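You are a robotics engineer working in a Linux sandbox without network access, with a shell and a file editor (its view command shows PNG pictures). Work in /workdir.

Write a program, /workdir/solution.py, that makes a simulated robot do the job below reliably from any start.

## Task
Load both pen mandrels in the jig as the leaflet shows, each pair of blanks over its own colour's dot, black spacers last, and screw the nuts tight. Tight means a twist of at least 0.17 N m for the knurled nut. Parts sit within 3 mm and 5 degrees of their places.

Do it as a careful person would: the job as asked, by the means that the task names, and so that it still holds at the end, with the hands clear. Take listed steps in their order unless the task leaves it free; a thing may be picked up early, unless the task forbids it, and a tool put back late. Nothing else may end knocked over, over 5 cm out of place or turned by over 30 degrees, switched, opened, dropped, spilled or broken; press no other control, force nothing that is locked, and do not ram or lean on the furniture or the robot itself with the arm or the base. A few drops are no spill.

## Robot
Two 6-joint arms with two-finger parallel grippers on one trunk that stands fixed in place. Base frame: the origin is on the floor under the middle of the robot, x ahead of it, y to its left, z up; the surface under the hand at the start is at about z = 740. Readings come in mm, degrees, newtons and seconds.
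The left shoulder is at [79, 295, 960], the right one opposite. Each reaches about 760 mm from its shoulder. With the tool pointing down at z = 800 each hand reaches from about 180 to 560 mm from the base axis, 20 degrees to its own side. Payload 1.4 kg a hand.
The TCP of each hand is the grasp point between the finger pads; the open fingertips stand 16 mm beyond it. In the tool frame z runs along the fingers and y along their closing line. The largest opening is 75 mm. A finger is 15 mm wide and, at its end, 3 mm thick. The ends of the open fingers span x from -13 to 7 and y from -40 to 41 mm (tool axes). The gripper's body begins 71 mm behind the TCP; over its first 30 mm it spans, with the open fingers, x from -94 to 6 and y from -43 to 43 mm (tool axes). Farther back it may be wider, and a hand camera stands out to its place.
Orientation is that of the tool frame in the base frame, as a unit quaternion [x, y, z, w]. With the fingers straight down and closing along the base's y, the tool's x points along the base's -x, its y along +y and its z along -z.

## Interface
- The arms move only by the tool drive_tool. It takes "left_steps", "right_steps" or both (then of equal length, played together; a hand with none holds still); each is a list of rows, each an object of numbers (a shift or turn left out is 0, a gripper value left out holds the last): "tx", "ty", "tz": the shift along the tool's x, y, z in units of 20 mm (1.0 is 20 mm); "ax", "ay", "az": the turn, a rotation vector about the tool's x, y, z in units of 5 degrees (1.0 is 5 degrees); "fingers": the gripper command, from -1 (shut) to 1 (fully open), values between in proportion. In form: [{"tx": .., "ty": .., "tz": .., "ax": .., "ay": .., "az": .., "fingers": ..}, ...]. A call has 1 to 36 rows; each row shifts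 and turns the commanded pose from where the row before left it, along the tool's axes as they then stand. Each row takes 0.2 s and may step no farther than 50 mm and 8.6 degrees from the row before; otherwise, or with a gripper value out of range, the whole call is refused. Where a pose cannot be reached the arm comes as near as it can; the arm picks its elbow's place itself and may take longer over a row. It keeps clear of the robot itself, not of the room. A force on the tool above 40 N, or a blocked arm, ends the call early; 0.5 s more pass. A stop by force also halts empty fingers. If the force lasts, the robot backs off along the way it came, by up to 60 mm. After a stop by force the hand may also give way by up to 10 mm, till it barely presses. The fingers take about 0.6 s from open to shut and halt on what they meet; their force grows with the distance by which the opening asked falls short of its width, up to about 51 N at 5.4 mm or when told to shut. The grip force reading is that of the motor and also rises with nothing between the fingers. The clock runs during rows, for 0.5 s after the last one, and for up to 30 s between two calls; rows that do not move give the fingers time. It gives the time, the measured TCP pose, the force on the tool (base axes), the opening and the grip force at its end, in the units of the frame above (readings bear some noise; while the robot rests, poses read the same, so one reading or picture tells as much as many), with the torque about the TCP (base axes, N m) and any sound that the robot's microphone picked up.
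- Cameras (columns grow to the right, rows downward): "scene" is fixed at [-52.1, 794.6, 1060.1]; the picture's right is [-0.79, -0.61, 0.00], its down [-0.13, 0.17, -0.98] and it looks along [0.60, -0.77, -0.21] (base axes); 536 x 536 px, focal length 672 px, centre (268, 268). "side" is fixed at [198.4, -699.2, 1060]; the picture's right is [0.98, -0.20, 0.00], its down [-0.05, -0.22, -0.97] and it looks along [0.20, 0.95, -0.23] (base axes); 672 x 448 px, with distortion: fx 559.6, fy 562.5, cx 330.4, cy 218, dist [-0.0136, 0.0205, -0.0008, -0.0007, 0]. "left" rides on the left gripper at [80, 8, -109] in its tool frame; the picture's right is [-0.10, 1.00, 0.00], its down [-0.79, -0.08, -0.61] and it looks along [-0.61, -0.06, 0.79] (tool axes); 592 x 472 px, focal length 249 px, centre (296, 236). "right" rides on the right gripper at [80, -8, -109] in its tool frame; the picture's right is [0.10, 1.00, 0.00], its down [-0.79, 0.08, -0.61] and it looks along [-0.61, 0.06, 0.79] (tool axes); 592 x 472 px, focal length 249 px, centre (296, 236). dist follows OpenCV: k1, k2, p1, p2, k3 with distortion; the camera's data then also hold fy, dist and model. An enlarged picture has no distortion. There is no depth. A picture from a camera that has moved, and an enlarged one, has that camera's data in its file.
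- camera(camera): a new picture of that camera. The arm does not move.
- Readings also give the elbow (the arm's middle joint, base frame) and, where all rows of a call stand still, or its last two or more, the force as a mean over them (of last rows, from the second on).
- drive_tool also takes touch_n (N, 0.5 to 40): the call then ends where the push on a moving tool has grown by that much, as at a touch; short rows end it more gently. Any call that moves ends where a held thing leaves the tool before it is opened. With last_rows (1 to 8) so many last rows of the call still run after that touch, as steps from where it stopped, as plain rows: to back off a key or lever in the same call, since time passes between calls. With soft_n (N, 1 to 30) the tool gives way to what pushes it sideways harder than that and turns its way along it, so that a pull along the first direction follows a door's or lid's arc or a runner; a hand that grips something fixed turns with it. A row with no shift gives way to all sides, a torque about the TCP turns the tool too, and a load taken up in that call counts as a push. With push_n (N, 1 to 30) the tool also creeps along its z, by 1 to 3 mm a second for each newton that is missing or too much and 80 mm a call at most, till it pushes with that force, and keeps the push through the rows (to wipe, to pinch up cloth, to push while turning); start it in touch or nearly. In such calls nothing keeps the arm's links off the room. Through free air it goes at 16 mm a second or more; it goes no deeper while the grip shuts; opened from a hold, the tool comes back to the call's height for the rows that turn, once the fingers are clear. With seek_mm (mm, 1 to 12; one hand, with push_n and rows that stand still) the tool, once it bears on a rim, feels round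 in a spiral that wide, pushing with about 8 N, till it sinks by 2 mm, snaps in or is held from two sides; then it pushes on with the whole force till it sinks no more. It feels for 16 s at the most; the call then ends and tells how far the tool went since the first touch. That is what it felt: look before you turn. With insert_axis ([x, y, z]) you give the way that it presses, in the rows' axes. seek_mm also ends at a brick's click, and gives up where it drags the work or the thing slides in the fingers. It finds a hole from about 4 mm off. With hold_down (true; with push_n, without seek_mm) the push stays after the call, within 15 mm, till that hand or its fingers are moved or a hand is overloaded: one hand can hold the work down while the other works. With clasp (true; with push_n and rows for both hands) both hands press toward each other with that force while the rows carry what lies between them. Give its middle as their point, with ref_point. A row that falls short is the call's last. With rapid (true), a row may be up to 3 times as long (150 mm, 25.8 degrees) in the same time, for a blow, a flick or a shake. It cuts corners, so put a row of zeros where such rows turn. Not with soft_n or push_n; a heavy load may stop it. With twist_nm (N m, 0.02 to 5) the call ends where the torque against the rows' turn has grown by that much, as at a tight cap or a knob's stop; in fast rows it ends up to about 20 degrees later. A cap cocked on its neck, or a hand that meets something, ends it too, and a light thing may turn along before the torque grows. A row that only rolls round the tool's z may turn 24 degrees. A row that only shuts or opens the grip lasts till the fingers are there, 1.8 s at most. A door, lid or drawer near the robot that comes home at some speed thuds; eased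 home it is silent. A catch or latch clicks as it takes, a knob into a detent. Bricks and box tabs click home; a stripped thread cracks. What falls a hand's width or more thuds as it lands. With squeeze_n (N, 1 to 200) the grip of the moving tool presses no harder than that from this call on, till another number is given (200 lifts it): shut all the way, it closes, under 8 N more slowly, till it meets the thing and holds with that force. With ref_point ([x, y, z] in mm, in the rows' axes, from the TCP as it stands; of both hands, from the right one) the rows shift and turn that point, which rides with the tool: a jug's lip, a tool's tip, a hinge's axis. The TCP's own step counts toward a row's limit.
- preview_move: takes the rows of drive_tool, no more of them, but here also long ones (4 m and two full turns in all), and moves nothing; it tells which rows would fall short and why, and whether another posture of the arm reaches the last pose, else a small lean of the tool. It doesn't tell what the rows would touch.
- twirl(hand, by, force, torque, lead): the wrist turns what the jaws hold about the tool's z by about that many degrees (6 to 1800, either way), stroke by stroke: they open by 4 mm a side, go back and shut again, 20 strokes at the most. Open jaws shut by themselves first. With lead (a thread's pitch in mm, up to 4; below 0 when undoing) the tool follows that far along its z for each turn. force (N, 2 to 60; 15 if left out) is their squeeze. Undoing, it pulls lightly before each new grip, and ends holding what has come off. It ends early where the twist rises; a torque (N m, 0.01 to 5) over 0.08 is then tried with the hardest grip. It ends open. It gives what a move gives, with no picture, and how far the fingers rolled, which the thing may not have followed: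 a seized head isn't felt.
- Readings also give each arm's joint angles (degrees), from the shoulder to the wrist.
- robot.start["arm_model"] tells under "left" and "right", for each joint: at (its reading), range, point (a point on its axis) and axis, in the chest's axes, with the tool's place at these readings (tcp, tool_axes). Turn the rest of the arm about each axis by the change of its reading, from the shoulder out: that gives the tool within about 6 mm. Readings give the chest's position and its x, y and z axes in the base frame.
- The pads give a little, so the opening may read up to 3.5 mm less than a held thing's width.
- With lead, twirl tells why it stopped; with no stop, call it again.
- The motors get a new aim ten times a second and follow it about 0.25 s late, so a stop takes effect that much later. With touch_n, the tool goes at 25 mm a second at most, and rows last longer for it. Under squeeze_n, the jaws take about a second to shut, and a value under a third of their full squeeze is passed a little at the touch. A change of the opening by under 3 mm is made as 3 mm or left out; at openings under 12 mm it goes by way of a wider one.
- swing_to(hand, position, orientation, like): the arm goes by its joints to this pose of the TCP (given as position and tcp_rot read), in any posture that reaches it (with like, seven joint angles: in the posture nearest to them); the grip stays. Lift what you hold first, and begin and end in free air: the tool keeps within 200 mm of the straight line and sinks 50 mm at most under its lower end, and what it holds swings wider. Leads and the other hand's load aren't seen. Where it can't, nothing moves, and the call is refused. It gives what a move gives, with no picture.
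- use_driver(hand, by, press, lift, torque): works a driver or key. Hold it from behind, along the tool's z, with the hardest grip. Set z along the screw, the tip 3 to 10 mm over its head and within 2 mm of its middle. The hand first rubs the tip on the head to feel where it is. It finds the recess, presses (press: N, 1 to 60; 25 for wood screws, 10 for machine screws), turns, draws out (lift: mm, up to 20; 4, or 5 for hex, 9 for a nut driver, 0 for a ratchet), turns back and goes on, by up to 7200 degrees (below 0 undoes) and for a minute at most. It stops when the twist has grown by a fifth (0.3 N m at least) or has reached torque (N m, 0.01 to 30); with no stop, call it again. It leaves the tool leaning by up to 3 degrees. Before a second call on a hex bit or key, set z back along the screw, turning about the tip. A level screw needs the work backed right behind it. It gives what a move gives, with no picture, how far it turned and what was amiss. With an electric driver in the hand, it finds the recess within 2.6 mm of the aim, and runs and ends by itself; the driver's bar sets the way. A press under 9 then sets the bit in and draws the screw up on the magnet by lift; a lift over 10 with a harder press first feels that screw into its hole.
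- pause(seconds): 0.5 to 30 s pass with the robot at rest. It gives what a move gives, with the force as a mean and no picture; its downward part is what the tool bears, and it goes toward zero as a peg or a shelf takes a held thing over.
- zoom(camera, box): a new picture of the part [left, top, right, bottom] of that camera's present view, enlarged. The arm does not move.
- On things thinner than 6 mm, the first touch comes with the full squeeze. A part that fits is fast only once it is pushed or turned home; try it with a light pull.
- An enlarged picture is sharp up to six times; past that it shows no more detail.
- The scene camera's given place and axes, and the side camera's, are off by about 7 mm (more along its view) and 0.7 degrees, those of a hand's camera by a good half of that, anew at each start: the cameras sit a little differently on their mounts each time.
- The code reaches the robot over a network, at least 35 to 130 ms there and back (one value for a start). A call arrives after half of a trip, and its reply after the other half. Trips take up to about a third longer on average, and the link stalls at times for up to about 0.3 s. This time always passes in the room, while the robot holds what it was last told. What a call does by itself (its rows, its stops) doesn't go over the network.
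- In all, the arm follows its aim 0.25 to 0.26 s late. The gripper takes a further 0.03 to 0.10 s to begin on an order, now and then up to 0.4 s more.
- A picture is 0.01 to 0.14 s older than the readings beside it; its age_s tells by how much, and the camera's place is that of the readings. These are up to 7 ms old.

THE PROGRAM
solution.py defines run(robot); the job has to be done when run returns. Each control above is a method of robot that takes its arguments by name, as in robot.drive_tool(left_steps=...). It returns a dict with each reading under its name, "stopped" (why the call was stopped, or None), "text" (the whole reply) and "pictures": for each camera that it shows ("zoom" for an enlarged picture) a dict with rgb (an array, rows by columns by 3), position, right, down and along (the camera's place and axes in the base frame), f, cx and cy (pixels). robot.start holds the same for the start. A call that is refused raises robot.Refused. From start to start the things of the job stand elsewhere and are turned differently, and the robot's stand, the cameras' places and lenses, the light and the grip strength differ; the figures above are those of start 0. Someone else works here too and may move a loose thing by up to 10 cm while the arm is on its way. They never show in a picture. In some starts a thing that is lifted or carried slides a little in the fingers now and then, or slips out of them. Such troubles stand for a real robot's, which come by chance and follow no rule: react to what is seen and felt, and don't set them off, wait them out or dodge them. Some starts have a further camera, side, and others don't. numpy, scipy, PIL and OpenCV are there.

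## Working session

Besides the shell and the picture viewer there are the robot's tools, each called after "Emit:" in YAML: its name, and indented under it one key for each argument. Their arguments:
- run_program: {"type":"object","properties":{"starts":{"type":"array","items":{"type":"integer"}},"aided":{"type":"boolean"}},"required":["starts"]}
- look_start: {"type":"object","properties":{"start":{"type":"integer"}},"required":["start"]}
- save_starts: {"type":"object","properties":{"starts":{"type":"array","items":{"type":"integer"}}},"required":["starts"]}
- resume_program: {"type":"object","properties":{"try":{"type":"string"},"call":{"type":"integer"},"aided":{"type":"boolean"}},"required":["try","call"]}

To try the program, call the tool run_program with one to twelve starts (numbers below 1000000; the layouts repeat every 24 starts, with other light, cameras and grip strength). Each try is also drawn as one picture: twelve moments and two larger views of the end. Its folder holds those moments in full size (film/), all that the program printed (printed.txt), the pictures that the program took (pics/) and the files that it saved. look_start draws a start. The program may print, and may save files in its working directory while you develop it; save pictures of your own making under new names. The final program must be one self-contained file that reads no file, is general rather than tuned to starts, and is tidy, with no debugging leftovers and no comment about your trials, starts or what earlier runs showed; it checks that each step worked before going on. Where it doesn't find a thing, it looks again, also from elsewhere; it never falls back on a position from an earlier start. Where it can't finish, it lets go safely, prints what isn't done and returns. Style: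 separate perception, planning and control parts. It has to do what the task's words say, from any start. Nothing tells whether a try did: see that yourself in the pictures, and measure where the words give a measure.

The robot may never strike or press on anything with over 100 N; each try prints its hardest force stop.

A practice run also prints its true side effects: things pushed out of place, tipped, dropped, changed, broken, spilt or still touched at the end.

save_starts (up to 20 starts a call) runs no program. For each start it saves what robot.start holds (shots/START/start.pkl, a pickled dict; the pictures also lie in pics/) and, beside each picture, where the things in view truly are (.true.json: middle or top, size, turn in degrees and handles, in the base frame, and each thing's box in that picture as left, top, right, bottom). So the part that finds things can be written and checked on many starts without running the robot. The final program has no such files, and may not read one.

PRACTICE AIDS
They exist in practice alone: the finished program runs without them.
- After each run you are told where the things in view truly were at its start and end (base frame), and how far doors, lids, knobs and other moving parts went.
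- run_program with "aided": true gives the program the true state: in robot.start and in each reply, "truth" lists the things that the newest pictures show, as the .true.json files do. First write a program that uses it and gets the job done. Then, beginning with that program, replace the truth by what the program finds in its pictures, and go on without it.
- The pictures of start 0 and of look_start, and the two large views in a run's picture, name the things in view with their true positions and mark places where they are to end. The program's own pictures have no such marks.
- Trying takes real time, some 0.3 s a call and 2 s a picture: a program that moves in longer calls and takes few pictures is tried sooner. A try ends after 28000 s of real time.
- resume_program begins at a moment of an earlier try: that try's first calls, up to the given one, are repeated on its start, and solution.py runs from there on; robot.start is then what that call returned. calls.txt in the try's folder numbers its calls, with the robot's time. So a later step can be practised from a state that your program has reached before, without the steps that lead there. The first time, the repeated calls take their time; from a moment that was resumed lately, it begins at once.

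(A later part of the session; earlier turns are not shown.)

```bash
cd /workdir; sed -n 168,545p src/b_perception.py
```

```text
    way = following - corners
    facing = (eye[0] - corners[:, 0]) * way[:, 1] - (eye[1] - corners[:, 1]) * way[:, 0] > 0
    lines = []
    for i, (a, b) in enumerate(zip(corners, following)):
        lines += [line([*a, z], [*b, z], count)
                  for z, exposed in ((high, eye[2] > high), (low, eye[2] < low))
                  if exposed or facing[i]]
        if facing[i] != facing[i - 1]:
            a = a - rounding * unit(a)
            lines.append(line([*a, low], [*a, high], upright))
    return lines


def rims(profile, eye, count):
    """The edges of a turned shape that face the eye; its profile runs outward, up and inward."""
    faces, lines = unit(np.diff(profile, axis=0)), []
    for corner, pair in zip(profile[1:], zip(faces, faces[1:])):
        ring = arc(*corner, count)
        sight = unit(eye - ring[:, :3])
        outward = sight[:, 0] * ring[:, 4] - sight[:, 1] * ring[:, 3]
        lines.append(ring[np.maximum(*[rise * outward - run * sight[:, 2] for run, rise in pair]) > 0.03])
    return lines


def outer_lines(profile, eye, count):
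    """The lines that bound a slender turned shape on both sides."""
    side = unit(np.cross(UP, eye))
    return [line(sign * r * side + low * UP, sign * s * side + high * UP, count)
            for (r, low), (s, high) in zip(profile, profile[1:]) for sign in (-1, 1)]


def outline(corners, eye, spacing):
    """The lines that bound a convex shape."""
    rays = corners - eye
    ahead = unit(rays.mean(0))
    flat = rays @ np.linalg.svd(ahead[None])[2][1:].T / (rays @ ahead)[:, None]
    ring = corners[cv2.convexHull(flat.astype(np.float32), returnPoints=False).ravel()]
    counts = (np.linalg.norm(np.roll(ring, -1, 0) - ring, axis=1) / spacing).astype(int)
    return [line(a, b, count) for a, b, count in zip(ring, np.roll(ring, -1, 0), counts) if count > 1]


def part_contour(kind, eye, detail):
    radius, height = PARTS[kind]
    toward = bearing(eye)
    if kind in BLANKS and detail > 2:
        side, end = BLANK_CHAMFERS
        section = np.array([(x * a, y * b) for x, y in product((1, -1), repeat=2)
                            for a, b in ((radius, radius - side), (radius - side, radius))])
        lines = outline(np.vstack([np.c_[section * (1 - inset / radius), np.full(8, z)] for inset, z
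                                   in ((end, 0), (0, end), (0, height - end), (end, height))]), eye, 1.3)
    elif kind in BLANKS:
        lines = prism(polygon(radius, 4), 0.1, height - 0.1, eye, 4 * detail, 9 * detail, 0.4)
    elif detail > 2:
        inner, low, high = radius - CHAMFERS[kind], CHAMFERS[kind], height - CHAMFERS[kind]
        lines = flanks(radius, low, high, eye, 4 * detail) + rims(
            [(0, 0), (inner, 0), (radius, low), (radius, high), (inner, height), (0, height)], eye, 16 * detail)
    else:
        half = np.degrees(np.arccos(min(1.0, radius / np.hypot(*eye[:2]))))
        lines = flanks(radius, 0.5, height - 0.5, eye, 4 * detail)
        for z, exposed in ((height - 0.15, eye[2] > height), (0.15, eye[2] < 0)):
            lines.append(arc(radius - 0.15, z, 20 * detail) if exposed
                         else arc(radius - 0.15, z, 10 * detail, toward, half))
    for z, inward in ((height, -0.85), (0.0, 0.85)):
        steepness = (z - eye[2]) * np.sign(inward) / np.hypot(*eye[:2])
        if steepness > 0.04 and detail == 1:
            lines.append(arc((BORE + BORE_MOUTH) / 2, z + inward / 2, 8))
        elif steepness > 0.04:
            lines += [arc(BORE_MOUTH, z, 6 * detail)] + [arc(BORE, z + inward, 3 * detail, toward + 180, 70)] * int(steepness > 0.2)
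    return lines


def tip_contour(eye, detail, bare):
    """The upper end of a mandrel, down to the height bare."""
    shoulder = MANDREL - THREAD
    thread = [(3.0 if k % 2 else 2.47, MANDREL - 1.1 - k * PITCH / 2) for k in range(28, -1, -1)]
    lines = outer_lines(thread, eye, 1) + outer_lines([thread[-1], (1.92, MANDREL)], eye, detail)
    lines += rims([thread[-1], (1.92, MANDREL), (0, MANDREL)], eye, 6 * detail)
    lines.append(arc(ROD_RADIUS, shoulder, 5 * detail, bearing(eye), 70))
    if bare < shoulder - 3:
        lines += flanks(ROD_RADIUS, bare, shoulder, eye, int((shoulder - bare) * detail / 3))
    return lines


def raised_contour(eye, detail, kind, low):
    """A part that sits on a mandrel from the height low on."""
    return [edge + np.r_[low * UP, 0, 0, 0] for edge in part_contour(kind, eye - low * UP, detail)]


def collar_contour(eye, detail, sunk=0.0):
    """A mandrel's hexagon, less what is sunk in a socket, with a piece of its rod."""
    corners, lines = polygon(COLLAR_FLAT, 6), flanks(ROD_RADIUS, COLLAR_TOP + 2, COLLAR_TOP + 24, eye, 5 * detail)
    lines += [edge for edge in prism(corners, SHANK + 0.5 + sunk, COLLAR_TOP - 2, eye, 2 * detail, 6 * detail)
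              if not sunk or edge[-1, 2] > SHANK + 1 + sunk]
    return lines + [edge for edge in prism(corners * 0.84, COLLAR_TOP - 0.1, COLLAR_TOP, eye, 2 * detail, 1)
                    if len(edge) > 1 and edge[0, 2] > COLLAR_TOP - 0.05]


def shank_contour(eye, detail):
    """A mandrel's hexagon and the taper under it."""
    return (collar_contour(eye, detail) + [arc(SHANK_END, 0.3, 6 * detail, bearing(eye), 80)]
            + outer_lines([(SHANK_END, 1), (SHANK_RADIUS - 0.1, SHANK - 5)], eye, 10 * detail))


def rod_contour(eye, detail, middle):
    """A piece of a mandrel's bare rod."""
    return flanks(ROD_RADIUS, middle - 13, middle + 13, eye, 10 * detail)


def socket_contour(eye, detail):
    """The chamfered mouth of a socket, with its dot."""
    lines = [arc(DOT_RADIUS, 0, 10 * detail, centre=(-DOT_OFFSET, 0))]
    for flat, z in ((SOCKET_MOUTH, 0.0), (SOCKET_MOUTH - 2, -2.0)):
        corners = polygon(flat, 6)
        lines += [line([*a, z], [*b, z], 3 * detail) for a, b in zip(corners, np.roll(corners, -1, 0))
                  if z == 0 or unit(a + b) @ unit(eye[:2]) < -0.3]
    return lines


def jig_contour(eye, detail):
    x, y = JIG_HALF
    z = JIG_HEIGHT - 0.8
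    lines = [line([s * x, 4 - y, z], [s * x, y - 4, z], 12 * detail) for s in (-1, 1)]
    for side in (-1, 1):
        lines.append(line([4 - x, side * y, z], [x - 4, side * y, z], 6 * detail))
        lines.append(arc(DOT_RADIUS, JIG_HEIGHT, 12 * detail, centre=(-DOT_OFFSET, side * SOCKET_OFFSET)))
        corners = polygon(SOCKET_MOUTH, 6, np.array([0, side * SOCKET_OFFSET]))
        lines += [line([*a, JIG_HEIGHT], [*b, JIG_HEIGHT], 2 * detail)
                  for a, b in zip(corners, np.roll(corners, -1, 0))]
    return lines


def whole(body, eye, detail):
    if body.kind == "jig":
        return jig_contour(eye, detail)
    if body.kind == "socket":
        return socket_contour(eye, detail)
    if body.kind == "mandrel":
        return flanks(ROD_RADIUS, COLLAR_TOP + 3, MANDREL - THREAD, eye, 12 * detail)
    return part_contour(body.kind, eye, detail)


def contour(body, eye, detail=1):
    """Points and tangents, in the base frame, of the edges that a body shows to an eye."""
    eye = body.local(eye)
    lines = np.vstack(body.feature(eye, detail) if body.feature else whole(body, eye, detail))
    return body.point(lines[:, :3]), lines[:, 3:] @ body.axes.T


def collar_of(mandrel, sunk=0.0):
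    return replace(mandrel, feature=partial(collar_contour, sunk=sunk), pivot=60.0)


def shank_of(mandrel):
    return replace(mandrel, feature=shank_contour, pivot=45.0)


def rod_of(mandrel, middle):
    return replace(mandrel, feature=partial(rod_contour, middle=middle), pivot=middle)


# ---- Matching contours with pictures ---------------------------------------------------

def match(body, view, detail=1, least=0.6):
    """How well the picture shows the body's contour; None if too little of it is in view."""
    points, tangents = contour(body, view.eye, detail)
    shown = view.shows(points)
    if shown.mean() < least:
        return None
    return float(view.edges.agreement(*view.trace(points, tangents))[shown].mean())


def fit(body, views, spread, reaches=(4, 3, 2, 2), detail=2):
    """Move a body so that its contour lies on the edges in the views.

    spread tells how far the pose may be off: three shifts and three turns about its middle, or rows of such.
    """
    spread = np.diag(spread) if np.ndim(spread) == 1 else spread
    firmness, moved = np.linalg.inv(spread.T @ spread + 1e-8 * np.eye(6)), np.zeros(6)
    for reach in reaches:
        slopes, gaps, weights = [np.zeros((0, 6))], [[]], [[]]
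        for view in views:
            points, tangents = contour(body, view.eye, detail)
            shown = view.shows(points)
            if shown.sum() < 6:
                continue
            points = points[shown]
            pixels, normals = view.trace(points, tangents[shown])
            gap, weight = view.edges.nearest(pixels, normals, reach)
            local = (points - view.eye) @ view.axes
            inward = -(normals * local[:, :2]).sum(1) / local[:, 2]
            shift = (np.c_[normals, inward] * view.focal / local[:, 2:]) @ view.axes.T
            slopes.append(np.c_[shift, np.radians(np.cross(points - body.middle, shift))])
            gaps.append(gap)
            weights.append(weight)
        slope, gap, weight = np.vstack(slopes), np.concatenate(gaps), np.concatenate(weights)
        step = np.zeros(6)
        for scale in (reach, reach / 2, reach / 3, reach / 3):
            trust = 0.3 * weight / (1 + ((gap - slope @ step) / scale) ** 2)
            step = np.linalg.solve((slope.T * trust) @ slope + firmness, (slope.T * trust) @ gap - firmness @ moved)
        moved += step
        body = body.moved(step[:3], step[3:])
    return body


def slide(body, view, radius, scales=(1.0,), turns=((0, 0, 0),), detail=1):
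    """Search radius pixels round the body's place in one view; scales move it along the line of sight."""
    steps = np.arange(-int(radius), int(radius) + 1)
    shifts = np.stack(np.meshgrid(steps, steps), -1).reshape(-1, 2).astype(np.float32)
    middle = view.project(body.middle)
    best = replace(body, score=-1.0)
    for turn in turns:
        trial = body.moved(0.0, turn)
        pixels, normals = view.trace(*contour(trial, view.eye, detail))
        for scale in scales:
            tried = (middle + (pixels - middle) * scale).astype(np.float32) + shifts[:, None]
            scores = view.edges.agreement(tried, normals.astype(np.float32)).mean(1)
            k = scores.argmax()
            if scores[k] > best.score:
                place = view.eye + view.ray(middle + shifts[k]) * view.depth(body.middle) / scale
                best = replace(trial.moved(place - body.middle), score=float(scores[k]))
    return best


def locate(body, view, radius, turning=(0, 0, 0), farther=0.03, tipping=0.0):
    """Find a body in a close view: within radius mm, a turn either way and a share of its distance."""
    depth, turning = view.depth(body.middle), np.array(turning, float)
    turns = np.outer(evenly(np.linalg.norm(turning), 3.0), unit(turning))
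    thread = body.kind == "mandrel" and (body.pivot or 0) > MANDREL - THREAD
    coarse = view.reduced(min(1.0, (6.0 if thread else 2.5) * depth / view.focal))
    scales = 1 + evenly(max(farther, 0.06 * (body.kind in BLANKS)), 0.015 if thread else 0.03)
    spread = [3, 3, 3, *np.maximum(np.minimum(np.abs(turning) / 2, 8), [tipping, tipping, 0])]
    firsts = [fit(slide(body, coarse, radius * coarse.focal / depth, scales, some, 2), [coarse], spread, (2, 2), 2)
              for some in np.array_split(turns, len(turns) // 8 * 2 + 1)]
    ray = (firsts[0].middle - view.eye) / view.depth(firsts[0].middle)
    starts = firsts + [first.moved((first.middle - view.eye) * ((depth + change) / view.depth(first.middle) - 1))
                       for first, change in product(firsts, (-2.5, 0, 2.5))]
    sides, rise = ((-0.4, 0.4), PITCH) if thread else ((0.0,), 0.5)
    best = replace(body, score=-1.0)
    for _ in range(4):                                   # a fit may lock onto a chamfer, or a thread's wrong turn
        found = [fit(start, [view], spread, (3, 2, 2) if thread else (4, 3, 2, 2), 3) for start in starts]
        for trial in found:
            trial.score = match(trial, view, 3, 0.5) or 0.0
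        before, best = best.score, max(found + [best], key=lambda trial: trial.score)
        if best.score < before + 0.015:
            break
        starts = [best.moved(view.axes @ [side, up * rise, 0] + ray * change) for side, up, change
                  in product(sides, (-1, 0, 1), (-2.2, 2.2) if thread else (-2.5, 0, 2.5))]
    return best


def looks_black(mandrel, view):
    """Whether the view is dark where a mandrel's hexagon would be."""
    pixels = view.project(mandrel.point(np.vstack([arc(7.5, z, 8)[:, :3] for z in (60, 64, 68)])))
    own = np.median(sample(view.rgb, pixels).mean(-1))
    return own < 0.32 * np.percentile(view.rgb[::6, ::6].mean(-1), 90)


def pinched(mandrel, pinch, hinge, held_at, swing=0.0, spin=0.0):
    """A mandrel laid flat between the pads, through the pinch; swung about the hinge, and spun."""
    axis = mandrel.axes[:, 2]
    axes = turned(swing * hinge) @ turned(np.degrees((axis @ hinge) * np.cross(hinge, axis))) @ mandrel.axes @ yawed(spin)
    return replace(mandrel, at=pinch - held_at * axes[:, 2], axes=axes)


def freedom(mandrel, pinch, hinge, sideways):
    """The ways in which the pads let a mandrel move, each as far as is likely."""
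    axis = mandrel.axes[:, 2]
    side = np.cross(hinge, axis)
    turns = np.array([2.5 * hinge, 0.5 * side, 5 * axis])
    return np.block([[np.array([3 * axis, sideways * side, 0.5 * hinge]), np.zeros((3, 3))],
                     [np.radians(np.cross(turns, mandrel.middle - pinch)), turns]])


def find_pinched(mandrel, pinch, hinge, view, holds, swings, spins):
    """A held mandrel that may have slid through the pinch, swung about the hinge and rolled between the pads."""
    coarse = view.reduced(min(1.0, 2.0 * view.depth(mandrel.middle) / view.focal))

    def best(trials, count):
        return sorted(trials, key=lambda trial: 0.003 * np.linalg.norm(trial.local(pinch)[:2]) - trial.score
                      + 0.2 * np.linalg.norm(trial.axes[:, 2] - mandrel.axes[:, 2]))[:count]

    def rated(trial):
        return replace(trial, score=slide(trial, coarse, 3).score)

    def fitted(trial, sideways):
        for each, reaches, detail in (coarse, (4, 3, 2), 2), (view, (3, 2, 2), 3):
            trial = fit(trial, [each], freedom(trial, pinch, hinge, sideways), reaches, detail)
        return replace(trial, score=(match(trial, view, 3, 0.5) or 0.0) * looks_black(trial, view))

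    trials = [pinched(mandrel, pinch, hinge, *pair) for pair in product(holds, swings)]
    trials = best([rated(trial) for trial in trials if view.shows(trial.point(SHANK * UP))], 6)
    trials = best([rated(replace(trial, axes=trial.axes @ yawed(spin))) for trial in trials for spin in spins], 5)
    return (best([fitted(*pair) for pair in product(trials, (1, 6))], 1) or [replace(mandrel, score=0.0)])[0]


def shows_bare_rod(mandrel, pinch, view):
    """Whether the view shows nothing but rod far under the pinch."""
    rod = rod_of(mandrel, mandrel.local(pinch)[2] - 63)
    return slide(rod, view.reduced(min(1.0, 2.5 * view.depth(pinch) / view.focal)), 14, 1 + evenly(0.24, 0.06)).score > 0.75


@dataclass
class Fix:
    """A body as one look found it; its place is less sure along the line of sight than across it."""
    body: Body
    sight: np.ndarray
    along: float = 1.0
    view: View = None

    def weight(self, blur):
        """blur is how far the hand's readings may have strayed since the look."""
        across, along = 0.12 ** 2 + blur ** 2, self.along ** 2 + blur ** 2
        return np.eye(3) / across + np.outer(self.sight, self.sight) * (1 / along - 1 / across)


def combined(fixes, blur=0.8):
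    """The body of the last fix, moved to the place that fits them all."""
    weights = np.array([fix.weight(blur * (fix is not fixes[-1])) for fix in fixes])
    places = np.array([fix.body.middle for fix in fixes])
    trust = np.ones(len(fixes))
    for _ in range(4):
        place = np.linalg.solve(np.einsum("n,nij->ij", trust, weights), np.einsum("n,nij,nj->i", trust, weights, places))
        trust = 1 / (1 + np.einsum("ni,nij,nj->n", places - place, weights, places - place) / 5)
    return fixes[-1].body.moved(place - places[-1])


# ---- Colours ---------------------------------------------------------------------------

def tint(colour):
    """Brightness, yellowness and purpleness of a colour given as logarithms over the table's."""
    red, green, blue = np.moveaxis(colour, -1, 0)
    return (red + green + blue) / 3, (red + green) / 2 - blue, (red + blue) / 2 - green


def is_bare(light, yellow, purple):
    """Whether a tint is that of the table, lit or in shade."""
    return (light > -0.58) & (np.abs(yellow) < 0.17) & (np.abs(purple) < 0.08)


def table_colour(view):
    """The commonest pale, plain colour in the view."""
    colour = view.edges.colour[::6, ::6].reshape(-1, 3)
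    light, yellow, purple = tint(colour)
    plain = np.linalg.norm(view.edges.direction[::6, ::6], axis=-1).ravel() < 0.3
    pale = plain & (light > np.percentile(light, 90) - 0.45) & (yellow < 0.4) & (np.abs(purple) < 0.15)
    return np.median(colour[pale] if pale.sum() > 20 else colour, 0)


def colour_of(body, view):
    """The tint of a part against the table round it."""
    radius, height = PARTS[body.kind]
    toward = bearing(body.local(view.eye))
    inside = np.vstack([arc((radius + BORE_MOUTH) / 2, height, 10)]
                       + [arc(radius * 0.9, height * z, 5, toward, 55) for z in (0.3, 0.5, 0.7)])
    pixels = view.project(body.point(inside[:, :3]))
    shown = view.open_at(pixels)
    own = np.median(sample(view.edges.colour, pixels[shown] if shown.any() else pixels), 0)
    table = table_colour(view)
    rim = view.project(body.at + np.vstack([arc(radius + gap, 0, 16)[:, :3] for gap in (5, 11)]))
    around = sample(view.edges.colour, rim)
    bare = is_bare(*tint(around - table))
    return (*tint(own - (np.median(around[bare], 0) if bare.sum() > 5 else table)), bare.mean())


def kinds_for(light, yellow, purple):
    if yellow > 0.38 and purple < 0.05:
        return ("brass", "nut", "yellow")
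    if purple > 0.17 and yellow < 0.2:
        return ("purple",)
    if abs(purple) < 0.14 and -0.25 < yellow < 0.33:
        return ("spacer",) if light < -0.8 else ("steel",)
    return ()


# ---- Finding the loose parts -----------------------------------------------------------

def ring_kernel(radius):
    """Weights that sum up the edge directions round a circle."""
```

```bash
cd /workdir; sed -n 1,350p src/d_planning.py
```

```text
# ======================================================================================
# Planning
# ======================================================================================

FAR = 60.0                                               # clearances count up to this


def finger_balls():
    """Balls (x, y, z, radius) that fill one finger; y counts from its inner face."""
    balls = []
    for z in (14, 10.5, 6, 0.5, -6, -14, -23, -33, -44, -56):
        radius = (3 + 0.3 * (16 - z)) / 2
        low, high = np.interp(z, [-56, -44, -23, 14], [-98, -84, -44, -6.5]) + 1.3 * radius, 6.5 - radius
        balls += [(x, radius, z, radius) for x in np.linspace(low, high, int((high - low) / radius / 1.6) + 2)]
    return np.array(balls)


FINGER_BALLS = finger_balls()
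HAND_BALLS = np.array([(x, y, -75, 14) for x in (-83, -63, -44, -25, -5) for y in (-32, -11, 11, 32)]
                      + [(-80, 0, -96, 16)] + [(-43, 0, z, 31) for z in (-105, -130, -155, -178)]
                      + [(x, 0, -118, 9) for x in (0, 14, 28, 42, 56, 70)])
CAMERA_BALL = np.array([0, 0, -12, 19.0])                # in the camera's axes


def prisms(body):
    """Rounded prisms (half x, half y, rounding, low, high) that bound a body."""
    if body.kind == "jig":
        return [(*JIG_HALF, 0, 0, JIG_HEIGHT), (*JIG_FOOT, 0, 0, FOOT_HEIGHT)]
    if body.kind == "rack":
        return [(*RACK_HALF, 0, 0, RACK_HEIGHT), (*RACK_FOOT, 0, 0, FOOT_HEIGHT)]
    if body.kind == "mandrel":
        return [(0, 0, SHANK_RADIUS, 0, SHANK), (0, 0, COLLAR_FLAT * 1.15, SHANK, COLLAR_TOP),
                (0, 0, ROD_RADIUS, COLLAR_TOP, MANDREL)]
    radius, height = PARTS[body.kind]
    return [(radius, radius, 0, 0, height) if body.kind in BLANKS else (0, 0, radius, 0, height)]


def block(low, high):
    """An upright box as a solid."""
    return pose_of(np.add(low, high) / 2, np.eye(3)), np.subtract(high, low) / 2, 0.0


def solids_of(body):
    berth = 2.5 * (body.kind in BLANKS)                  # a blank tips over easily
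    return [(pose_of(body.point([0, 0, (low + high) / 2]), body.axes), np.array([x, y, (high - low) / 2 + berth]),
             rounding + berth) for x, y, rounding, low, high in prisms(body)]


def column(place, radius, height=75.0):
    return pose_of(place + height / 2 * UP, np.eye(3)), np.array([0, 0, height / 2]), radius


def balls_of(body):
    """Balls that cover a body, in the frame that it is posed in."""
    balls = []
    for x, y, rounding, low, high in prisms(body):
        radius = np.hypot(x, y) + rounding
        inset = min(radius, (high - low) / 2)
        for z in np.linspace(low + inset, high - inset, int((high - low) / (radius + 6)) + 1):
            balls.append((*body.point([0, 0, z]), radius))
    return np.array(balls)


def hulls_of(body):
    """Sets of points whose hulls cover a body."""
    hulls = []
    for x, y, rounding, low, high in prisms(body):
        corners = np.array(list(product({x, -x}, {y, -y}, (low - 0.5, high + 0.5))))
        hulls.append(body.point(np.vstack(corners[:, None] + arc(rounding + 1 + min(x, 10) / 4, 0, 12)[:, :3])))
    return hulls


def finger_hulls(pose, gap):
    """Sets of points whose hulls cover the ends of the fingers."""
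    corners = np.array([(x, gap / 2 + y, z) for z, thick, low in ((18, 5, -9), (-14, 15, -36)) for x in (low, 9) for y in (-2, thick)])
    return [carried(pose, corners * [1, side, 1]) for side in (1, -1)]


def distances(points, solids):
    """From each point to the nearest solid."""
    flat = points.reshape(-1, 3)
    nearest = np.full(len(flat), 2 * FAR)
    columns = np.ascontiguousarray(flat.T)
    for pose, half, rounding in solids:
        bounds = np.abs(pose[:3, :3]) @ (half + [rounding, rounding, 0]) + 1.5 * FAR
        near = np.flatnonzero((np.abs(columns - pose[:3, 3:]) < bounds[:, None]).all(0))
        x, y, z = np.abs(pose[:3, :3].T @ (columns[:, near] - pose[:3, 3:])) - half[:, None]
        side = np.hypot(np.maximum(x, 0), np.maximum(y, 0)) + np.minimum(np.maximum(x, y), 0) - rounding
        gap = np.hypot(np.maximum(side, 0), np.maximum(z, 0)) + np.minimum(np.maximum(side, z), 0)
        nearest[near] = np.minimum(nearest[near], gap)
    return nearest.reshape(points.shape[:-1])


class World:
    """What is known to be on the table."""
    STAND = [block((-200, -420, 770), (160, 420, 850))]
    UNSEEN = [block((AREA[0][0], -1000, TABLE), (1200, 1000, TABLE + RACK_SEAT + MANDREL + 5))]

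    def __init__(self):
        self.bodies, self.jig, self.clutter = [], None, list(self.UNSEEN)
        self.stacks, self.spots, self.mishaps = [], None, []

    def solids(self, without=()):
        return self.STAND + self.clutter + [solid for body in self.bodies if body not in without
                                            for solid in solids_of(body)]

    def of_kind(self, *kinds):
        return [body for body in self.bodies if body.kind in kinds]

    def loose(self, *kinds):
        """Those that are not yet in the jig."""
        return [body for body in self.of_kind(*kinds) if not any(body in stack.bodies for stack in self.stacks)]

    def missing(self):
        """The kinds of which the map holds too few."""
        return [kind for kind, count in COUNTS.items() if len(self.of_kind(kind)) < count]

    def misgivings(self, chain, poses):
        """What it costs to use tool poses like those at which a step has failed."""
        return sum(3.0 * (np.linalg.norm(difference(poses, pose) * TURN_WEIGHT, axis=-1) < 90)
                   for other, pose in self.mishaps if other is chain)

    def changed(self, without, added=()):
        other = copy(self)
        other.bodies = [body for body in self.bodies if body not in without] + list(added)
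        return other

    def mark_spots(self):
        """Places to put a part down at: those amid the things that stand on the table."""
        known = np.array([body.at[:2] for body in self.bodies], np.float32)
        grid = np.stack(np.meshgrid(*[np.arange(*ends, 20.0) for ends in AREA], TABLE), -1).reshape(-1, 3)
        hull = cv2.convexHull(known)
        self.spots = grid[[cv2.pointPolygonTest(hull, (x, y), True) > 5 for x, y, _ in grid]]


def arm_balls(chain, joints, gap, load=None):
    """Centres and radii of balls that cover forearm, hand and load."""
    links = chain.links(joints)
    tool = links[..., 5, :, :] @ chain.tool
    camera = [*carried(chain.mount(), CAMERA_BALL[None, :3])[0], CAMERA_BALL[3]]
    balls = np.vstack([FINGER_BALLS, FINGER_BALLS * [1, -1, 1, 1], HAND_BALLS, camera] + ([balls_of(load)] if load else []))
    sides = np.sign(balls[:, 1:2]) * (np.arange(len(balls)) < 2 * len(FINGER_BALLS))[:, None]
    centres = carried(tool, balls[:, :3]) + sides * (np.asarray(gap)[..., None] / 2 * tool[..., :3, 1])[..., None, :]
    elbow, wrist, knuckle, palm = np.moveaxis(chain.riding(links, chain.points)[..., 2:, :], -2, 0)
    limb = [wrist + share * (elbow - wrist) for share in (0, 0.17, 0.34, 0.5)] + [knuckle + (knuckle - palm) / 3]
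    return np.concatenate([centres, np.stack(limb, -2)], -2), np.r_[balls[:, 3], [48] * len(limb)]


def clearance(chain, joints, solids, gap, load=None, table=True):
    """How far the arm, with this opening and load, stays from the solids and from the table."""
    centres, radii = arm_balls(chain, joints, gap, load)
    room = distances(centres, solids) - radii
    above = centres[..., 2] - radii - TABLE
    above[..., :0 if table else 2 * len(FINGER_BALLS)] = FAR
    return np.minimum(np.minimum(room, above).min(-1), FAR)


# ---- Ways through free air -------------------------------------------------------------

LEVERS = np.array([9.0, 9.0, 7.0, 4.5, 3.5, 2.5])        # mm that a degree of each joint may move the hand


def span(a, b):
    return np.linalg.norm((a - b) * LEVERS, axis=-1)


def route(chain, start, goal, solids, gap, load=None, margin=22.0):
    """Joint poses from start to goal that keep the margin, or as much of it as their ends allow."""
    ends = clearance(chain, np.array([start, goal]), solids, gap, load)
    places = chain.pose(np.array([start, goal]))[:, :3, 3]

    def free(joints):
        away = np.linalg.norm(chain.pose(joints)[:, None, :3, 3] - places, axis=-1)
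        return clearance(chain, joints, solids, gap, load) >= np.minimum(margin, (ends - 1.5 + 0.08 * away).min(1))

    def passable(a, b):
        return free(np.linspace(a, b, int(span(a, b) / 14) + 3)[1:-1]).all()

    def shortened(way):
        last = next(k for k in range(len(way) - 1, 0, -1) if k == 1 or passable(way[0], way[k]))
        return [way[0]] + (shortened(way[last:]) if last < len(way) - 1 else [way[last]])

    if passable(start, goal):
        return [start, goal]
    random = np.random.default_rng(0)
    for count in (300, 900):
        share = np.clip(random.uniform(-0.4, 1.4, (count, 1)), 0, 1)
        scatter = (random.normal(size=(count, 6)) - [0, 0.8, 0, 0, 0, 0]) * random.uniform(2, 28, (count, 1)) * [0.4, 1, 1, 0.4, 0.4, 0.3]
        scatter[:, 3] -= scatter[:, 1:3].sum(1) * random.uniform(0.5, 1, count)   # the hand keeps most of its lean
        nodes = np.clip(start + share * (goal - start) + scatter, *chain.limits.T)
        nodes = np.vstack([start, goal, nodes[free(nodes)]])
        tightness = clearance(chain, nodes, solids, gap, load).clip(10) ** -2.0
        costs, checked = (span(nodes[:, None], nodes) ** 2 + 60 ** 2) * (tightness + tightness[:, None]), set()
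        for _ in range(200):
            before = dijkstra(costs, indices=1, return_predecessors=True)[1]
            if before[0] < 0:
                break
            way = [0]
            while way[-1] != 1:
                way.append(before[way[-1]])
            barred = [pair for pair in zip(way, way[1:]) if pair not in checked and not passable(*nodes[list(pair)])]
            if not barred:
                return shortened(nodes[way])
            checked.update(zip(way, way[1:]))
            for a, b in barred:
                costs[a, b] = costs[b, a] = 0
    return None


def paced(way, step):
    """Joint poses along a way, at most step apart, easing in and out."""
    lengths = np.r_[0, np.cumsum([max(span(a, b), np.abs(a - b).sum() * step / 7.5) for a, b in zip(way, way[1:])])]
    marks = [0.0]
    while marks[-1] < lengths[-1] or len(marks) < 2:
        corner = np.abs(lengths - marks[-1]).min()
        marks.append(min(lengths[-1], marks[-1] + min(step, step / 3 + corner / 2)))
    return np.stack([np.interp(marks[1:], lengths, column) for column in np.transpose(way)], -1)


# ---- Places to look from ---------------------------------------------------------------

def in_sight(chain, joints, points, solids):
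    """How well each pose's wide view would show each point, from 0 to 1."""
    cameras = chain.pose(joints) @ chain.mount()
    rays = points - cameras[:, None, :3, 3]
    local, length = rays @ cameras[:, :3, :3], np.linalg.norm(rays, axis=-1)
    across, down = np.moveaxis(local[..., :2] / np.maximum(local[..., 2:], 1), -1, 0)
    quality = ((np.abs(across) < 1.08) & (down > -0.86) & (down < -0.2)
               & (rays[..., 2] < -0.42 * length)) * np.clip((620 - length) / 200, 0, 1)
    rows, columns = np.nonzero(quality)
    toward = rays[rows, columns] / rays[rows, columns][:, 2:]
    for rise in (12, 32, 55):
        quality[rows, columns] *= distances(points[columns] + rise * toward, solids) > 4
    return quality


def viewpoints(chain, world, count, lowest, tilts, random):
    """Random poses in free air, with the hand no lower than lowest and leaning within tilts."""
    azimuth, reach = random.uniform(-85, 85, count), random.uniform(230, 600, count)
    places = chain.points[0] * [1, 1, 0] + heading(azimuth) * reach[:, None]
    places[:, 2] = random.uniform(lowest, 1060, count)
    axes = tool_axes(azimuth + random.normal(0, 22, count), random.uniform(*tilts, count),
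                     random.normal(0, 1, count) * random.choice([10, 50], count))
    joints, reached = chain.solve(pose_of(places, axes), rounds=10)
    joints = joints[reached & (places[:, 0] > AREA[0][0] + 10)]
    return joints[clearance(chain, joints, world.solids(), FULL_GAP) > 28]


# ---- Grips and transfers ---------------------------------------------------------------

AZIMUTHS = np.arange(0.0, 360.0, 10.0)
STAND_OFF = 45.0                                         # from where the hand comes to a rod, and leaves it
EASY = 10.0                                              # transfers that cost less leave the hand ample room
ROD_PINCH = (-1, 0, 3)
JAW_ROOM = 6.0                                           # between each open finger and the thing


@dataclass(frozen=True)
class Grip:
    """The tool leans by tilt from a thing's axis; its point pinch lies on that axis at height."""
    tilt: float
    height: float
    pinch: tuple
    cost: float = 0.0
    lean: float = 0.0                                    # sideways; the closing fingers tip the thing by as much
    askew: float = 0.0                                   # from the faces of a blank
    spin: float = 0.0                                    # round the fingers

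    def tool(self, azimuth):
        """The tool's pose in the thing's axes."""
        axes = yawed(azimuth + self.askew) @ turned([self.lean, 0, 0]) @ tool_axes(0, self.tilt, self.spin)
        return pose_of(self.height * UP - axes @ self.pinch, axes)

    @property
    def endwise(self):
        return abs(self.spin) == 90

    def opening(self, body):
        """The gap with which the fingers come to a body."""
        return (body.height if self.endwise else width_of(body, self.askew)) + 2 * JAW_ROOM


def lying_grips(body):
    """The grips with which a thing that lies can be taken from above, to be stood up."""
    if body.kind == "mandrel":
        return [Grip(tilt, height, (-1, 0, 7), abs(tilt - 90) / 15 + abs(height - 200) / 15, spin=spin)
                for tilt, height, spin in product((55, 72, 90, 108, 125), (182, 196, 210), (0, 180))]
    if body.kind in BLANKS:
        return [Grip(tilt, 42, (0, 0, 10), (tilt - 58) / 4) for tilt in (58, 65, 72)]
    return [Grip(tilt, body.height / 2, (0, 0, 13), abs(tilt - 68) / 8 + abs(askew) / 6, askew=askew)
            for tilt, askew in product((60, 68, 76), (0, 15, -15))]


def shifting_grips(body):
    """The grips, across it or by its ends, with which a part that lies can be moved as it lies."""
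    grip, grips = partial(Grip, height=body.height / 2, pinch=(1.5, 0, 10 if body.kind in BLANKS else 12)), []
    for side, lean in product((1, -1), (-25, -12, 0, 14, 28, 42)):
        grips += [grip(90, cost=1 + abs(lean) / 20, askew=-side * lean, spin=side * 90)]
        grips += [grip(90 + side * lean, cost=abs(lean) / 20 + abs(askew) / 6, askew=askew, spin=90 - side * 90)
                  for askew in ((0,) if body.kind in BLANKS else (0, 18, -18))]
    return grips


def steepest(body):
    """How far the tool can lean while it stands a part on the table."""
    return 57 if body.kind in BLANKS else 47


def grips_for(body):
    """The grips with which a thing can be fitted."""
    if body.lying:
        return lying_grips(body)
    if body.kind == "mandrel":
        return [Grip(tilt, height, ROD_PINCH, abs(tilt - 62) / 10 + (height - 105) / 40)
                for tilt in (57, 62, 68, 75) for height in (105, 135)]
    if body.kind in BLANKS:
        return [Grip(tilt, height, (0, 0, 7), abs(tilt - 48) / 8 + (height - 30) / 10)
                for tilt, height in ((30, 30), (37, 30), (43, 30), (48, 30), (52, 38), (43, 38), (57, 42))]
    return [Grip(tilt, 8.2 + 1.5 * (body.kind == "spacer"), (1.5, 0, 12), abs(tilt - 45) / 8) for tilt in (25, 32, 39, 45, 49)]


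def relay_grips(body):
    """The grips with which a part can be moved to a better place."""
    if body.lying:
        return shifting_grips(body)
    tilts = (4, 15, 25, 32, 39, 45)
    if body.kind in BLANKS:
        return [Grip(tilt, 38, (0, 0, 7), abs(lean) / 3 + 3 * (askew != 0), lean, askew) for tilt in tilts
                for lean, askew in ((0, 0), (10, 0), (-10, 0), (0, 22), (0, 45), (0, -22))]
    return [Grip(tilt, min(body.height - 3.3, height) + tilt / 90 + abs(lean) / 9, (1.5, 0, 12),
                 abs(lean) / 5 + (height - 8) / 4, lean)
            for tilt in tilts for lean in (0, 10, -10, 20, -20) for height in (8, 14)[:1 + (body.kind == "spacer")]]


WRENCH_GRIPS = [Grip(tilt, 5.5, (-2, 0, 5), abs(tilt - 45) / 10) for tilt in (39, 45, 52, 60)]


def width_of(body, askew=0.0):
    """How far a body keeps the fingers apart."""
    across = np.abs(heading(askew * (body.kind in BLANKS))).sum()
    return 2 * across * (ROD_RADIUS if body.kind == "mandrel" else PARTS[body.kind][0])


def forward(poses):
    """The level direction in which the fingers point."""
    return unit(np.cross(poses[..., :3, 1], UP))


def slack_of(chain, joints):
```

```bash
cd /workdir; sed -n 351,692p src/d_planning.py
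```

```text
    return np.minimum(joints - chain.limits[:, 0], chain.limits[:, 1] - joints).min(-1)


def stance_costs(chain, poses, stages, solids, gaps):
    """What it costs to work at each tool pose, by way of stages (back, up, least room); inf if barred."""
    costs, rows = np.zeros(poses.shape[:-2]), np.ones(poses.shape[:-2], bool)
    joints, gaps, elbow = chain.guess(poses), np.broadcast_to(gaps, costs.shape), 180.0
    for back, up, least in stages:
        joints[rows], reached = chain.solve(shifted(poses[rows], up * UP - back * forward(poses[rows])), joints[rows], 10)
        rows[rows], elbow = reached, np.minimum(elbow, joints[..., 2])
        if not rows.any():
            break
        room = clearance(chain, joints[rows], solids, gaps[rows], table=False)
        slack = slack_of(chain, joints[rows])
        costs[rows] += 6 / np.clip(room - least + 1, 0.1, 14) + 3 / (np.minimum(slack, 15) + 1)
        rows[rows] = (room > least) & (slack > 1)
        if not rows.any():
            break
    stretch = np.maximum(level_distance(poses[..., :3, 3], chain.points[0]) - 500, 0) / 90
    costs += (np.abs(joints[..., 4] - 90) / 45) ** 2 + stretch ** 2 + np.clip((62 - elbow) / 10, 0, 2.5) ** 2
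    return np.where(rows, costs, np.inf)


def hidden_share(chain, poses, body, solids):
    """How much of a part the solids hide from the camera at each tool pose."""
    eyes = (poses @ chain.mount())[..., None, :3, 3]
    radius, *ends = (PARTS[body.kind][0], 1, body.height) if body.kind in PARTS else (ROD_RADIUS, 175, 205)
    marks = body.point(np.vstack([arc(radius, z, 4)[:, :3] for z in np.linspace(*ends, 3)]))
    shares = np.linspace(0.05, 0.85, 18)[:, None, None, None, None]
    return (distances(marks + shares * (eyes - marks), solids) < 2).any(0).mean(-1)


def hover_height(body, grip):
    """How far above its grip the hand first stops."""
    return 30 if body.lying else body.height - grip.height + 22


def pick_costs(chain, world, body, grips):
    """Costs of taking a body up, or of putting it down, by grip and azimuth."""
    solids, costs = world.solids([body]), np.full((len(grips), len(AZIMUTHS)), np.inf)
    columns = AZIMUTHS == 90 if body.lying else AZIMUTHS % (90 if body.kind in BLANKS else 10) == 0
    poses = body.pose @ np.array([grip.tool(AZIMUTHS[columns]) for grip in grips])
    if body.kind == "mandrel" and not body.lying:
        stages, hidden = ((0, 0, 8), (STAND_OFF, 0, 8), (0, RACK_HEIGHT, 8)), 0.0
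    else:
        high = np.array([hover_height(body, grip) for grip in grips])
        stages = ((0, 0, 2.5), (0, high.max() / 2, 2.5), (0, high.max(), 5))
        hidden = hidden_share(chain, shifted(poses, high[:, None, None] * UP), body, solids)
        hidden = np.where(hidden > 0.3, np.inf, 10 * hidden) + 2 * hidden_share(chain, poses, body, solids)
    gaps = np.c_[[grip.opening(body) for grip in grips]]
    costs[:, columns] = stance_costs(chain, poses, stages, solids, gaps) + hidden + world.misgivings(chain, poses)
    if body.kind == "mandrel" and body.lying:
        ways = np.array([raised(chain, pose, body, grip.height) for pose, grip in zip(poses[:, 0], grips)])
        costs[:, columns] += stance_costs(chain, ways, ((0, 0, 5),), solids, gaps).mean(1, keepdims=True) / 2
    return costs + np.c_[[grip.cost for grip in grips]]


def standing_cost(arms, world, part):
    """What it costs to take a part that lies, so that it can be stood up."""
    return min(99, *(pick_costs(arm.chain, world, part, lying_grips(part)).min() for arm in arms))


def handier(arms, world, body):
    """A part that lies is the same from both ends; this gives it the way round that suits the hands."""
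    ways_round = [body, body.flipped()] if body.lying and body.kind in PARTS else []
    return min(ways_round, key=partial(standing_cost, arms, world), default=body)


def clockwise_runs(costs):
    """For how many azimuths in a row, clockwise from each, the costs stay low."""
    return np.cumprod([np.roll(costs < 9, k, -1) for k in range(16)], 0).sum(0)


def fit_costs(chain, world, body, grips, stack):
    """Costs of fitting a body at its place in the jig, by grip and by azimuth from the jig's x."""
    poses = pose_of(stack.entry(body), world.jig.axes) @ np.array([grip.tool(AZIMUTHS) for grip in grips])
    depth = min(stack.entry(body)[2] - stack.seat(body)[2], 80)
    solids = world.solids((body, *stack.bodies))
    stages = ((0, 32, 10), (0, 0, 10), (0, -depth / 2, 8), (0, -depth, 6), (STAND_OFF, -depth, 8))
    costs = stance_costs(chain, poses, stages, solids, width_of(body) + 2 * JAW_ROOM) + world.misgivings(chain, poses)
    if body.kind in BLANKS:
        costs += 6 * (AZIMUTHS % 90 > 0) + np.abs(wrap(AZIMUTHS, 90)) / 10
    if body.kind == "nut":                               # its first turn should be a long one
        steps = clockwise_runs(costs)
        costs = np.where(steps > 4, costs / 2 + (16 - steps) / 3, np.inf)
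    return costs


def free_depth(arm, pose, most, world):
    """How far the hand can sink from a pose, with a rod between its fingers."""
    depths = np.arange(most, 0, -2.0)[::-1]
    joints, reached = arm.chain.solve(shifted(pose, -np.outer(depths, UP)), arm.joints)
    free = reached & (clearance(arm.chain, joints, world.solids(), arm.gap + 8) > 3.5)
    return depths[np.cumprod(free) > 0].max(initial=0.0)


def free_turn(arm, pose, centre, solids):
    """How far the hand can swing from a pose, clockwise round the upright through centre."""
    angles = -np.arange(3.0, 160, 3)
    joints, reached = arm.chain.solve(swung(pose, centre, angles))
    free = (reached & (slack_of(arm.chain, joints) > 2) & (np.abs(joints[:, 4] - 90) < 60)
            & (clearance(arm.chain, joints, solids, 50) > 8))
    return angles[np.cumprod(free) > 0].min(initial=0.0)


def best_wrench(arms, world, stack):
    """The arm, grip and azimuth from which a nut on its rod can be turned farthest at a stroke."""
    nut, options = stack.bodies[-1], []
    poses = pose_of(nut.at, np.eye(3)) @ np.array([grip.tool(AZIMUTHS) for grip in WRENCH_GRIPS])
    for arm in arms:
        costs = stance_costs(arm.chain, poses, ((0, 0, 8), (0, -8, 8), (STAND_OFF, 0, 8)), world.solids(stack.bodies), 50)
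        costs = costs / 3 - clockwise_runs(costs) + np.c_[[grip.cost for grip in WRENCH_GRIPS]]
        grip, azimuth = np.unravel_index(costs.argmin(), costs.shape)
        options.append((costs.min(), arm, WRENCH_GRIPS[grip], AZIMUTHS[azimuth]))
    return min(options, key=lambda option: option[0])[1:]


class Stack:
    """One socket of the jig and what stands in it, from the mandrel up."""

    def __init__(self, jig, side):
        self.colour, self.bodies = jig.colours[side > 0], []
        self.socket, self.tight = jig.point([0, side * SOCKET_OFFSET, JIG_HEIGHT]), False

    @property
    def needs(self):
        """The kind of thing that comes next; None when all are on."""
        kind = (*ORDER, None)[len(self.bodies)]
        return self.colour if kind == "blank" else kind

    @property
    def filled(self):
        """How high up the mandrel its parts reach."""
        return FIRST_SEAT + sum(part.height for part in self.bodies[1:])

    def shift(self, change):
        for body in self.bodies:
            body.at = body.at + change

    def entry(self, body):
        """Where the body's lower face meets the socket or the rod."""
        return self.bodies[0].top if self.bodies and body.kind != "mandrel" else self.socket

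    def seat(self, body):
        if body.kind == "mandrel":
            return self.socket - (SHANK + SOCKET_DEPTH) * UP
        return self.bodies[0].point(self.filled * UP)


@dataclass(eq=False)
class Transfer:
    """One arm takes a body with a grip and brings it to a stack, to a spot on the table, or only upright."""
    arm: object
    body: Body
    grip: Grip
    taking: float                                        # azimuths, in the body's and in the goal's axes
    leaving: float
    goal: object
    cost: float


def best_transfer(arm, body, grips, taking, leaving, goal):
    """The cheapest pairing of the costs of taking a body and of leaving it."""
    costs = taking[:, :, None] + leaving[:, None, :]
    if body.kind == "mandrel":                           # its hexagon has to meet the socket's
        costs = costs + np.where((AZIMUTHS[:, None] - AZIMUTHS - HEX_TURN) % 60 == 0, 0, np.inf)
    grip, first, second = np.unravel_index(costs.argmin(), costs.shape)
    return Transfer(arm, body, grips[grip], AZIMUTHS[first], AZIMUTHS[second], goal, costs.min())


def cheapest(transfers):
    return min((each for each in transfers if each and each.cost < np.inf), key=lambda each: each.cost, default=None)


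def direct_transfer(arms, world, bodies, stack):
    """The best way to bring one of the bodies to the stack in one go; None if there is none."""
    options = []
    for arm, body in product(arms, bodies):
        if body.lying:
            continue
        grips = grips_for(body)
        taking = pick_costs(arm.chain, world, body, grips)
        if np.isfinite(taking).any():
            options.append(best_transfer(arm, body, grips, taking, fit_costs(arm.chain, world, body, grips, stack), stack))
    return cheapest(options)


def raising(arms, world, mandrel):
    """The best way to take up a mandrel that lies; None if there is none."""
    grips = lying_grips(mandrel)
    return cheapest(best_transfer(arm, mandrel, grips, pick_costs(arm.chain, world, mandrel, grips),
                                  np.zeros((len(grips), len(AZIMUTHS))), None) for arm in arms)


def within_reach(arms, world, body, most=np.inf):
    """Whether a hand can take a part up at less than this cost."""
    return any(pick_costs(arm.chain, world, body, grips).min() < most
               for grips in (grips_for(body), relay_grips(body))[:1 + (body.kind in PARTS)] for arm in arms)


def placings(world, body, spot, upright):
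    """Ways to put a part down on a spot."""
    if upright:
        return [replace(body, at=spot, axes=yawed(world.jig.yaw + yaw)) for yaw in (0, 30, -30)[:1 + 2 * (body.kind in BLANKS)]]
    return [body.moved((spot - body.middle) * [1, 1, 0], yaw * UP) for yaw in (0, 50, -50, 100, -100, 150, -150)]


def relay(arms, world, body, suits, upright=True):
    """A way to move a part to a free spot, where suits(world, part) holds; None if there is none."""
    grips, ways = lying_grips(body) if body.lying and upright else relay_grips(body), []
    for arm in arms:
        taking = pick_costs(arm.chain, world, body, grips)
        best = [k for k in np.argsort(taking.min(1))[:6] if taking[k].min() < np.inf]
        leaving = [replace(grips[k], lean=0, tilt=min(grips[k].tilt, steepest(body))) if upright else grips[k] for k in best]
        ways += [(arm, [grips[k] for k in best], leaving, taking[best])] * bool(best)
    room = distances(world.spots + 8 * UP, world.solids([body]))
    order = np.argsort(level_distance(world.spots, world.jig.point([-140, 0, 0])) / 8 - np.minimum(room, 70))
    found = []
    for spot in world.spots[order][room[order] > 30][:80 * bool(ways)]:
        if any(level_distance(spot, option.goal.middle) < 35 for option in found):
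            continue
        for moved in placings(world, body, spot, upright):
            after = world.changed([body], [moved])
            option = cheapest(best_transfer(arm, body, grips, taking, pick_costs(arm.chain, after, moved, leaving), moved)
                              for arm, grips, leaving, taking in ways)
            if option and suits(after, moved):
                found.append(option)
                break
        if len(found) > 2:
            break
    return cheapest(found)


def blockers_of(arms, world, body):
    """The fewest neighbours that keep the hands from a part; none if moving them would not help."""
    blockers = sorted((other for other in world.loose(*PARTS) if other is not body and level_distance(other.at, body.at) < 190),
                      key=lambda other: -level_distance(other.at, body.at))
    if within_reach(arms, world, body) or not within_reach(arms, world.changed(blockers), body):
        return []
    for other in list(blockers):
        if within_reach(arms, world.changed([each for each in blockers if each is not other]), body):
            blockers.remove(other)
    return blockers


def clear_way(arms, world, body, depth=1):
    """A way to move one of the neighbours that keep the hands from a part."""
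    blockers = blockers_of(arms, world, body)
    option = cheapest(relay(arms, world, other, lambda after, _: within_reach(arms, after.changed(blockers), body))
                      for other in blockers)
    return option or cheapest(clear_way(arms, world, other, depth - 1) for other in blockers if depth)


def suiting(arms, stacks, most):
    """A test of whether a part can be taken to one of the stacks at less than this cost."""
    def suits(world, part):
        direct = cheapest(direct_transfer(arms, world, [part], stack) for stack in stacks)
        return direct is not None and direct.cost < most
    return suits


def bring_out(arms, world, bodies, stacks):
    """A step toward having one of these parts where it can be taken to one of the stacks."""
    for most in (EASY, np.inf):
        option = cheapest(relay(arms, world, body, suiting(arms, stacks, most)) for body in bodies)
        if option:
            return option
    return (cheapest(relay(arms, world, body, lambda after, part: standing_cost(arms, after, part) < 6, upright=False)
                     for body in bodies if body.lying) or cheapest(clear_way(arms, world, body) for body in bodies))


def raised(chain, pose, mandrel, height):
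    """Poses by which a hand that holds a lying mandrel at this height draws it up till it hangs."""
    ways = -np.outer(np.linspace(0, height, 9), mandrel.axes[:, 2])
    level = ways[np.abs(level_distance(pose[:3, 3] + ways, chain.points[0]) - 370).argmin()]
    angles = np.radians(np.arange(15.0, 91, 15))[:, None]
    return shifted(pose, (1 - np.cos(angles)) * level + np.sin(angles) * height * UP)


def hanging_pose(arm, pose):
    """The steep pose of the tool at this place from which its camera best sees a hanging mandrel."""
    poses = pose_of(pose[:3, 3], tool_axes(bearing(forward(pose)), np.array([28.0, 18, 8, 0])))
    joints, reached = arm.chain.solve(poses, arm.joints)
    return poses[np.argmax(reached & (slack_of(arm.chain, joints) > 3))]


def hole_under(world, place):
    """Where a mandrel stands that has slid into a hole right under this place; None if there is no hole."""
    rack = world.of_kind("rack")[0]
    floors = ([rack.point([side * RACK_PITCH / 2, 0, RACK_SEAT]) for side in (1, -1)]
              + [stack.socket - SHANK * UP for stack in world.stacks])
    return next((floor for floor in floors if level_distance(floor, place) < 12), None)


def parking_pose(arm, world):
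    """The pose of the held mandrel on the nearest free spot from which it can be taken again."""
    spots = world.spots[distances(world.spots + 8 * UP, world.solids()) > 25]
    to_tool, options = np.linalg.inv(arm.load.pose), []
    for spot in sorted(spots, key=lambda spot: level_distance(spot, arm.held.at)):
        azimuths = bearing(spot - arm.chain.points[0]) + np.array([0.0, 25, -25]) - bearing(forward(to_tool))
        poses = pose_of(spot, yawed(azimuths))
        stages = ((0, 0, 10), (0, JIG_HEIGHT + 14, 10), (STAND_OFF, 0, 10))
        costs = stance_costs(arm.chain, poses @ to_tool, stages, world.solids(), FULL_GAP / 2)
        if costs.min() < np.inf and within_reach([arm], world, arm.load.posed(poses[costs.argmin()]), 7):
            room = distances(spot[None] + 8 * UP, world.solids())[0]
            options.append((costs.min() + level_distance(spot, arm.held.at) / 40 - min(room, 60) / 10, poses[costs.argmin()]))
        if len(options) > 7:
            break
    return min(options, key=lambda option: option[0], default=(0, None))[1]


def shut_in(arms, world):
    """The parts that the hands could hardly get at with the mandrels in the jig, and the stacks as they then are."""
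    later = world.changed(world.loose("mandrel", *PARTS))
    stacks = [copy(stack) for stack in world.stacks]
    for stack in stacks:
        mandrel = Body("mandrel", np.zeros(3))
        stack.bodies = [replace(mandrel, at=stack.seat(mandrel))]
        later.clutter = later.clutter + [column(stack.socket, 18, MANDREL - SHANK)]
    return [part for part in world.loose(*PARTS) if not within_reach(arms, later, part, 8)], stacks


def next_transfer(arms, world):
    """What to move next, going through the leaflet's steps on both mandrels in turn."""
    level = min(len(stack.bodies) for stack in world.stacks)
    stacks = [stack for stack in world.stacks if len(stack.bodies) == level]
    if not any(stack.bodies for stack in world.stacks):
        parts, later = shut_in(arms, world)
        for part in parts:
            early = bring_out(arms, world, [part], later)
            if early:
                return early
    option = (cheapest(raising(arms, world, mandrel) for mandrel in world.loose("mandrel") if mandrel.lying)
              or cheapest(direct_transfer(arms, world, world.loose(stack.needs), stack) for stack in stacks))
    if option is None and level == 0:
        return cheapest(clear_way(arms, world, mandrel) for mandrel in world.loose("mandrel"))
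    if option is None:
        return cheapest(bring_out(arms, world, world.loose(stack.needs), [stack]) for stack in stacks)
    if level > 0 and option.cost > EASY + 1:
        detour = relay(arms, world, option.body, suiting(arms, [option.goal], EASY))
        return detour if detour and detour.cost + 3 < option.cost else option
    return option
```

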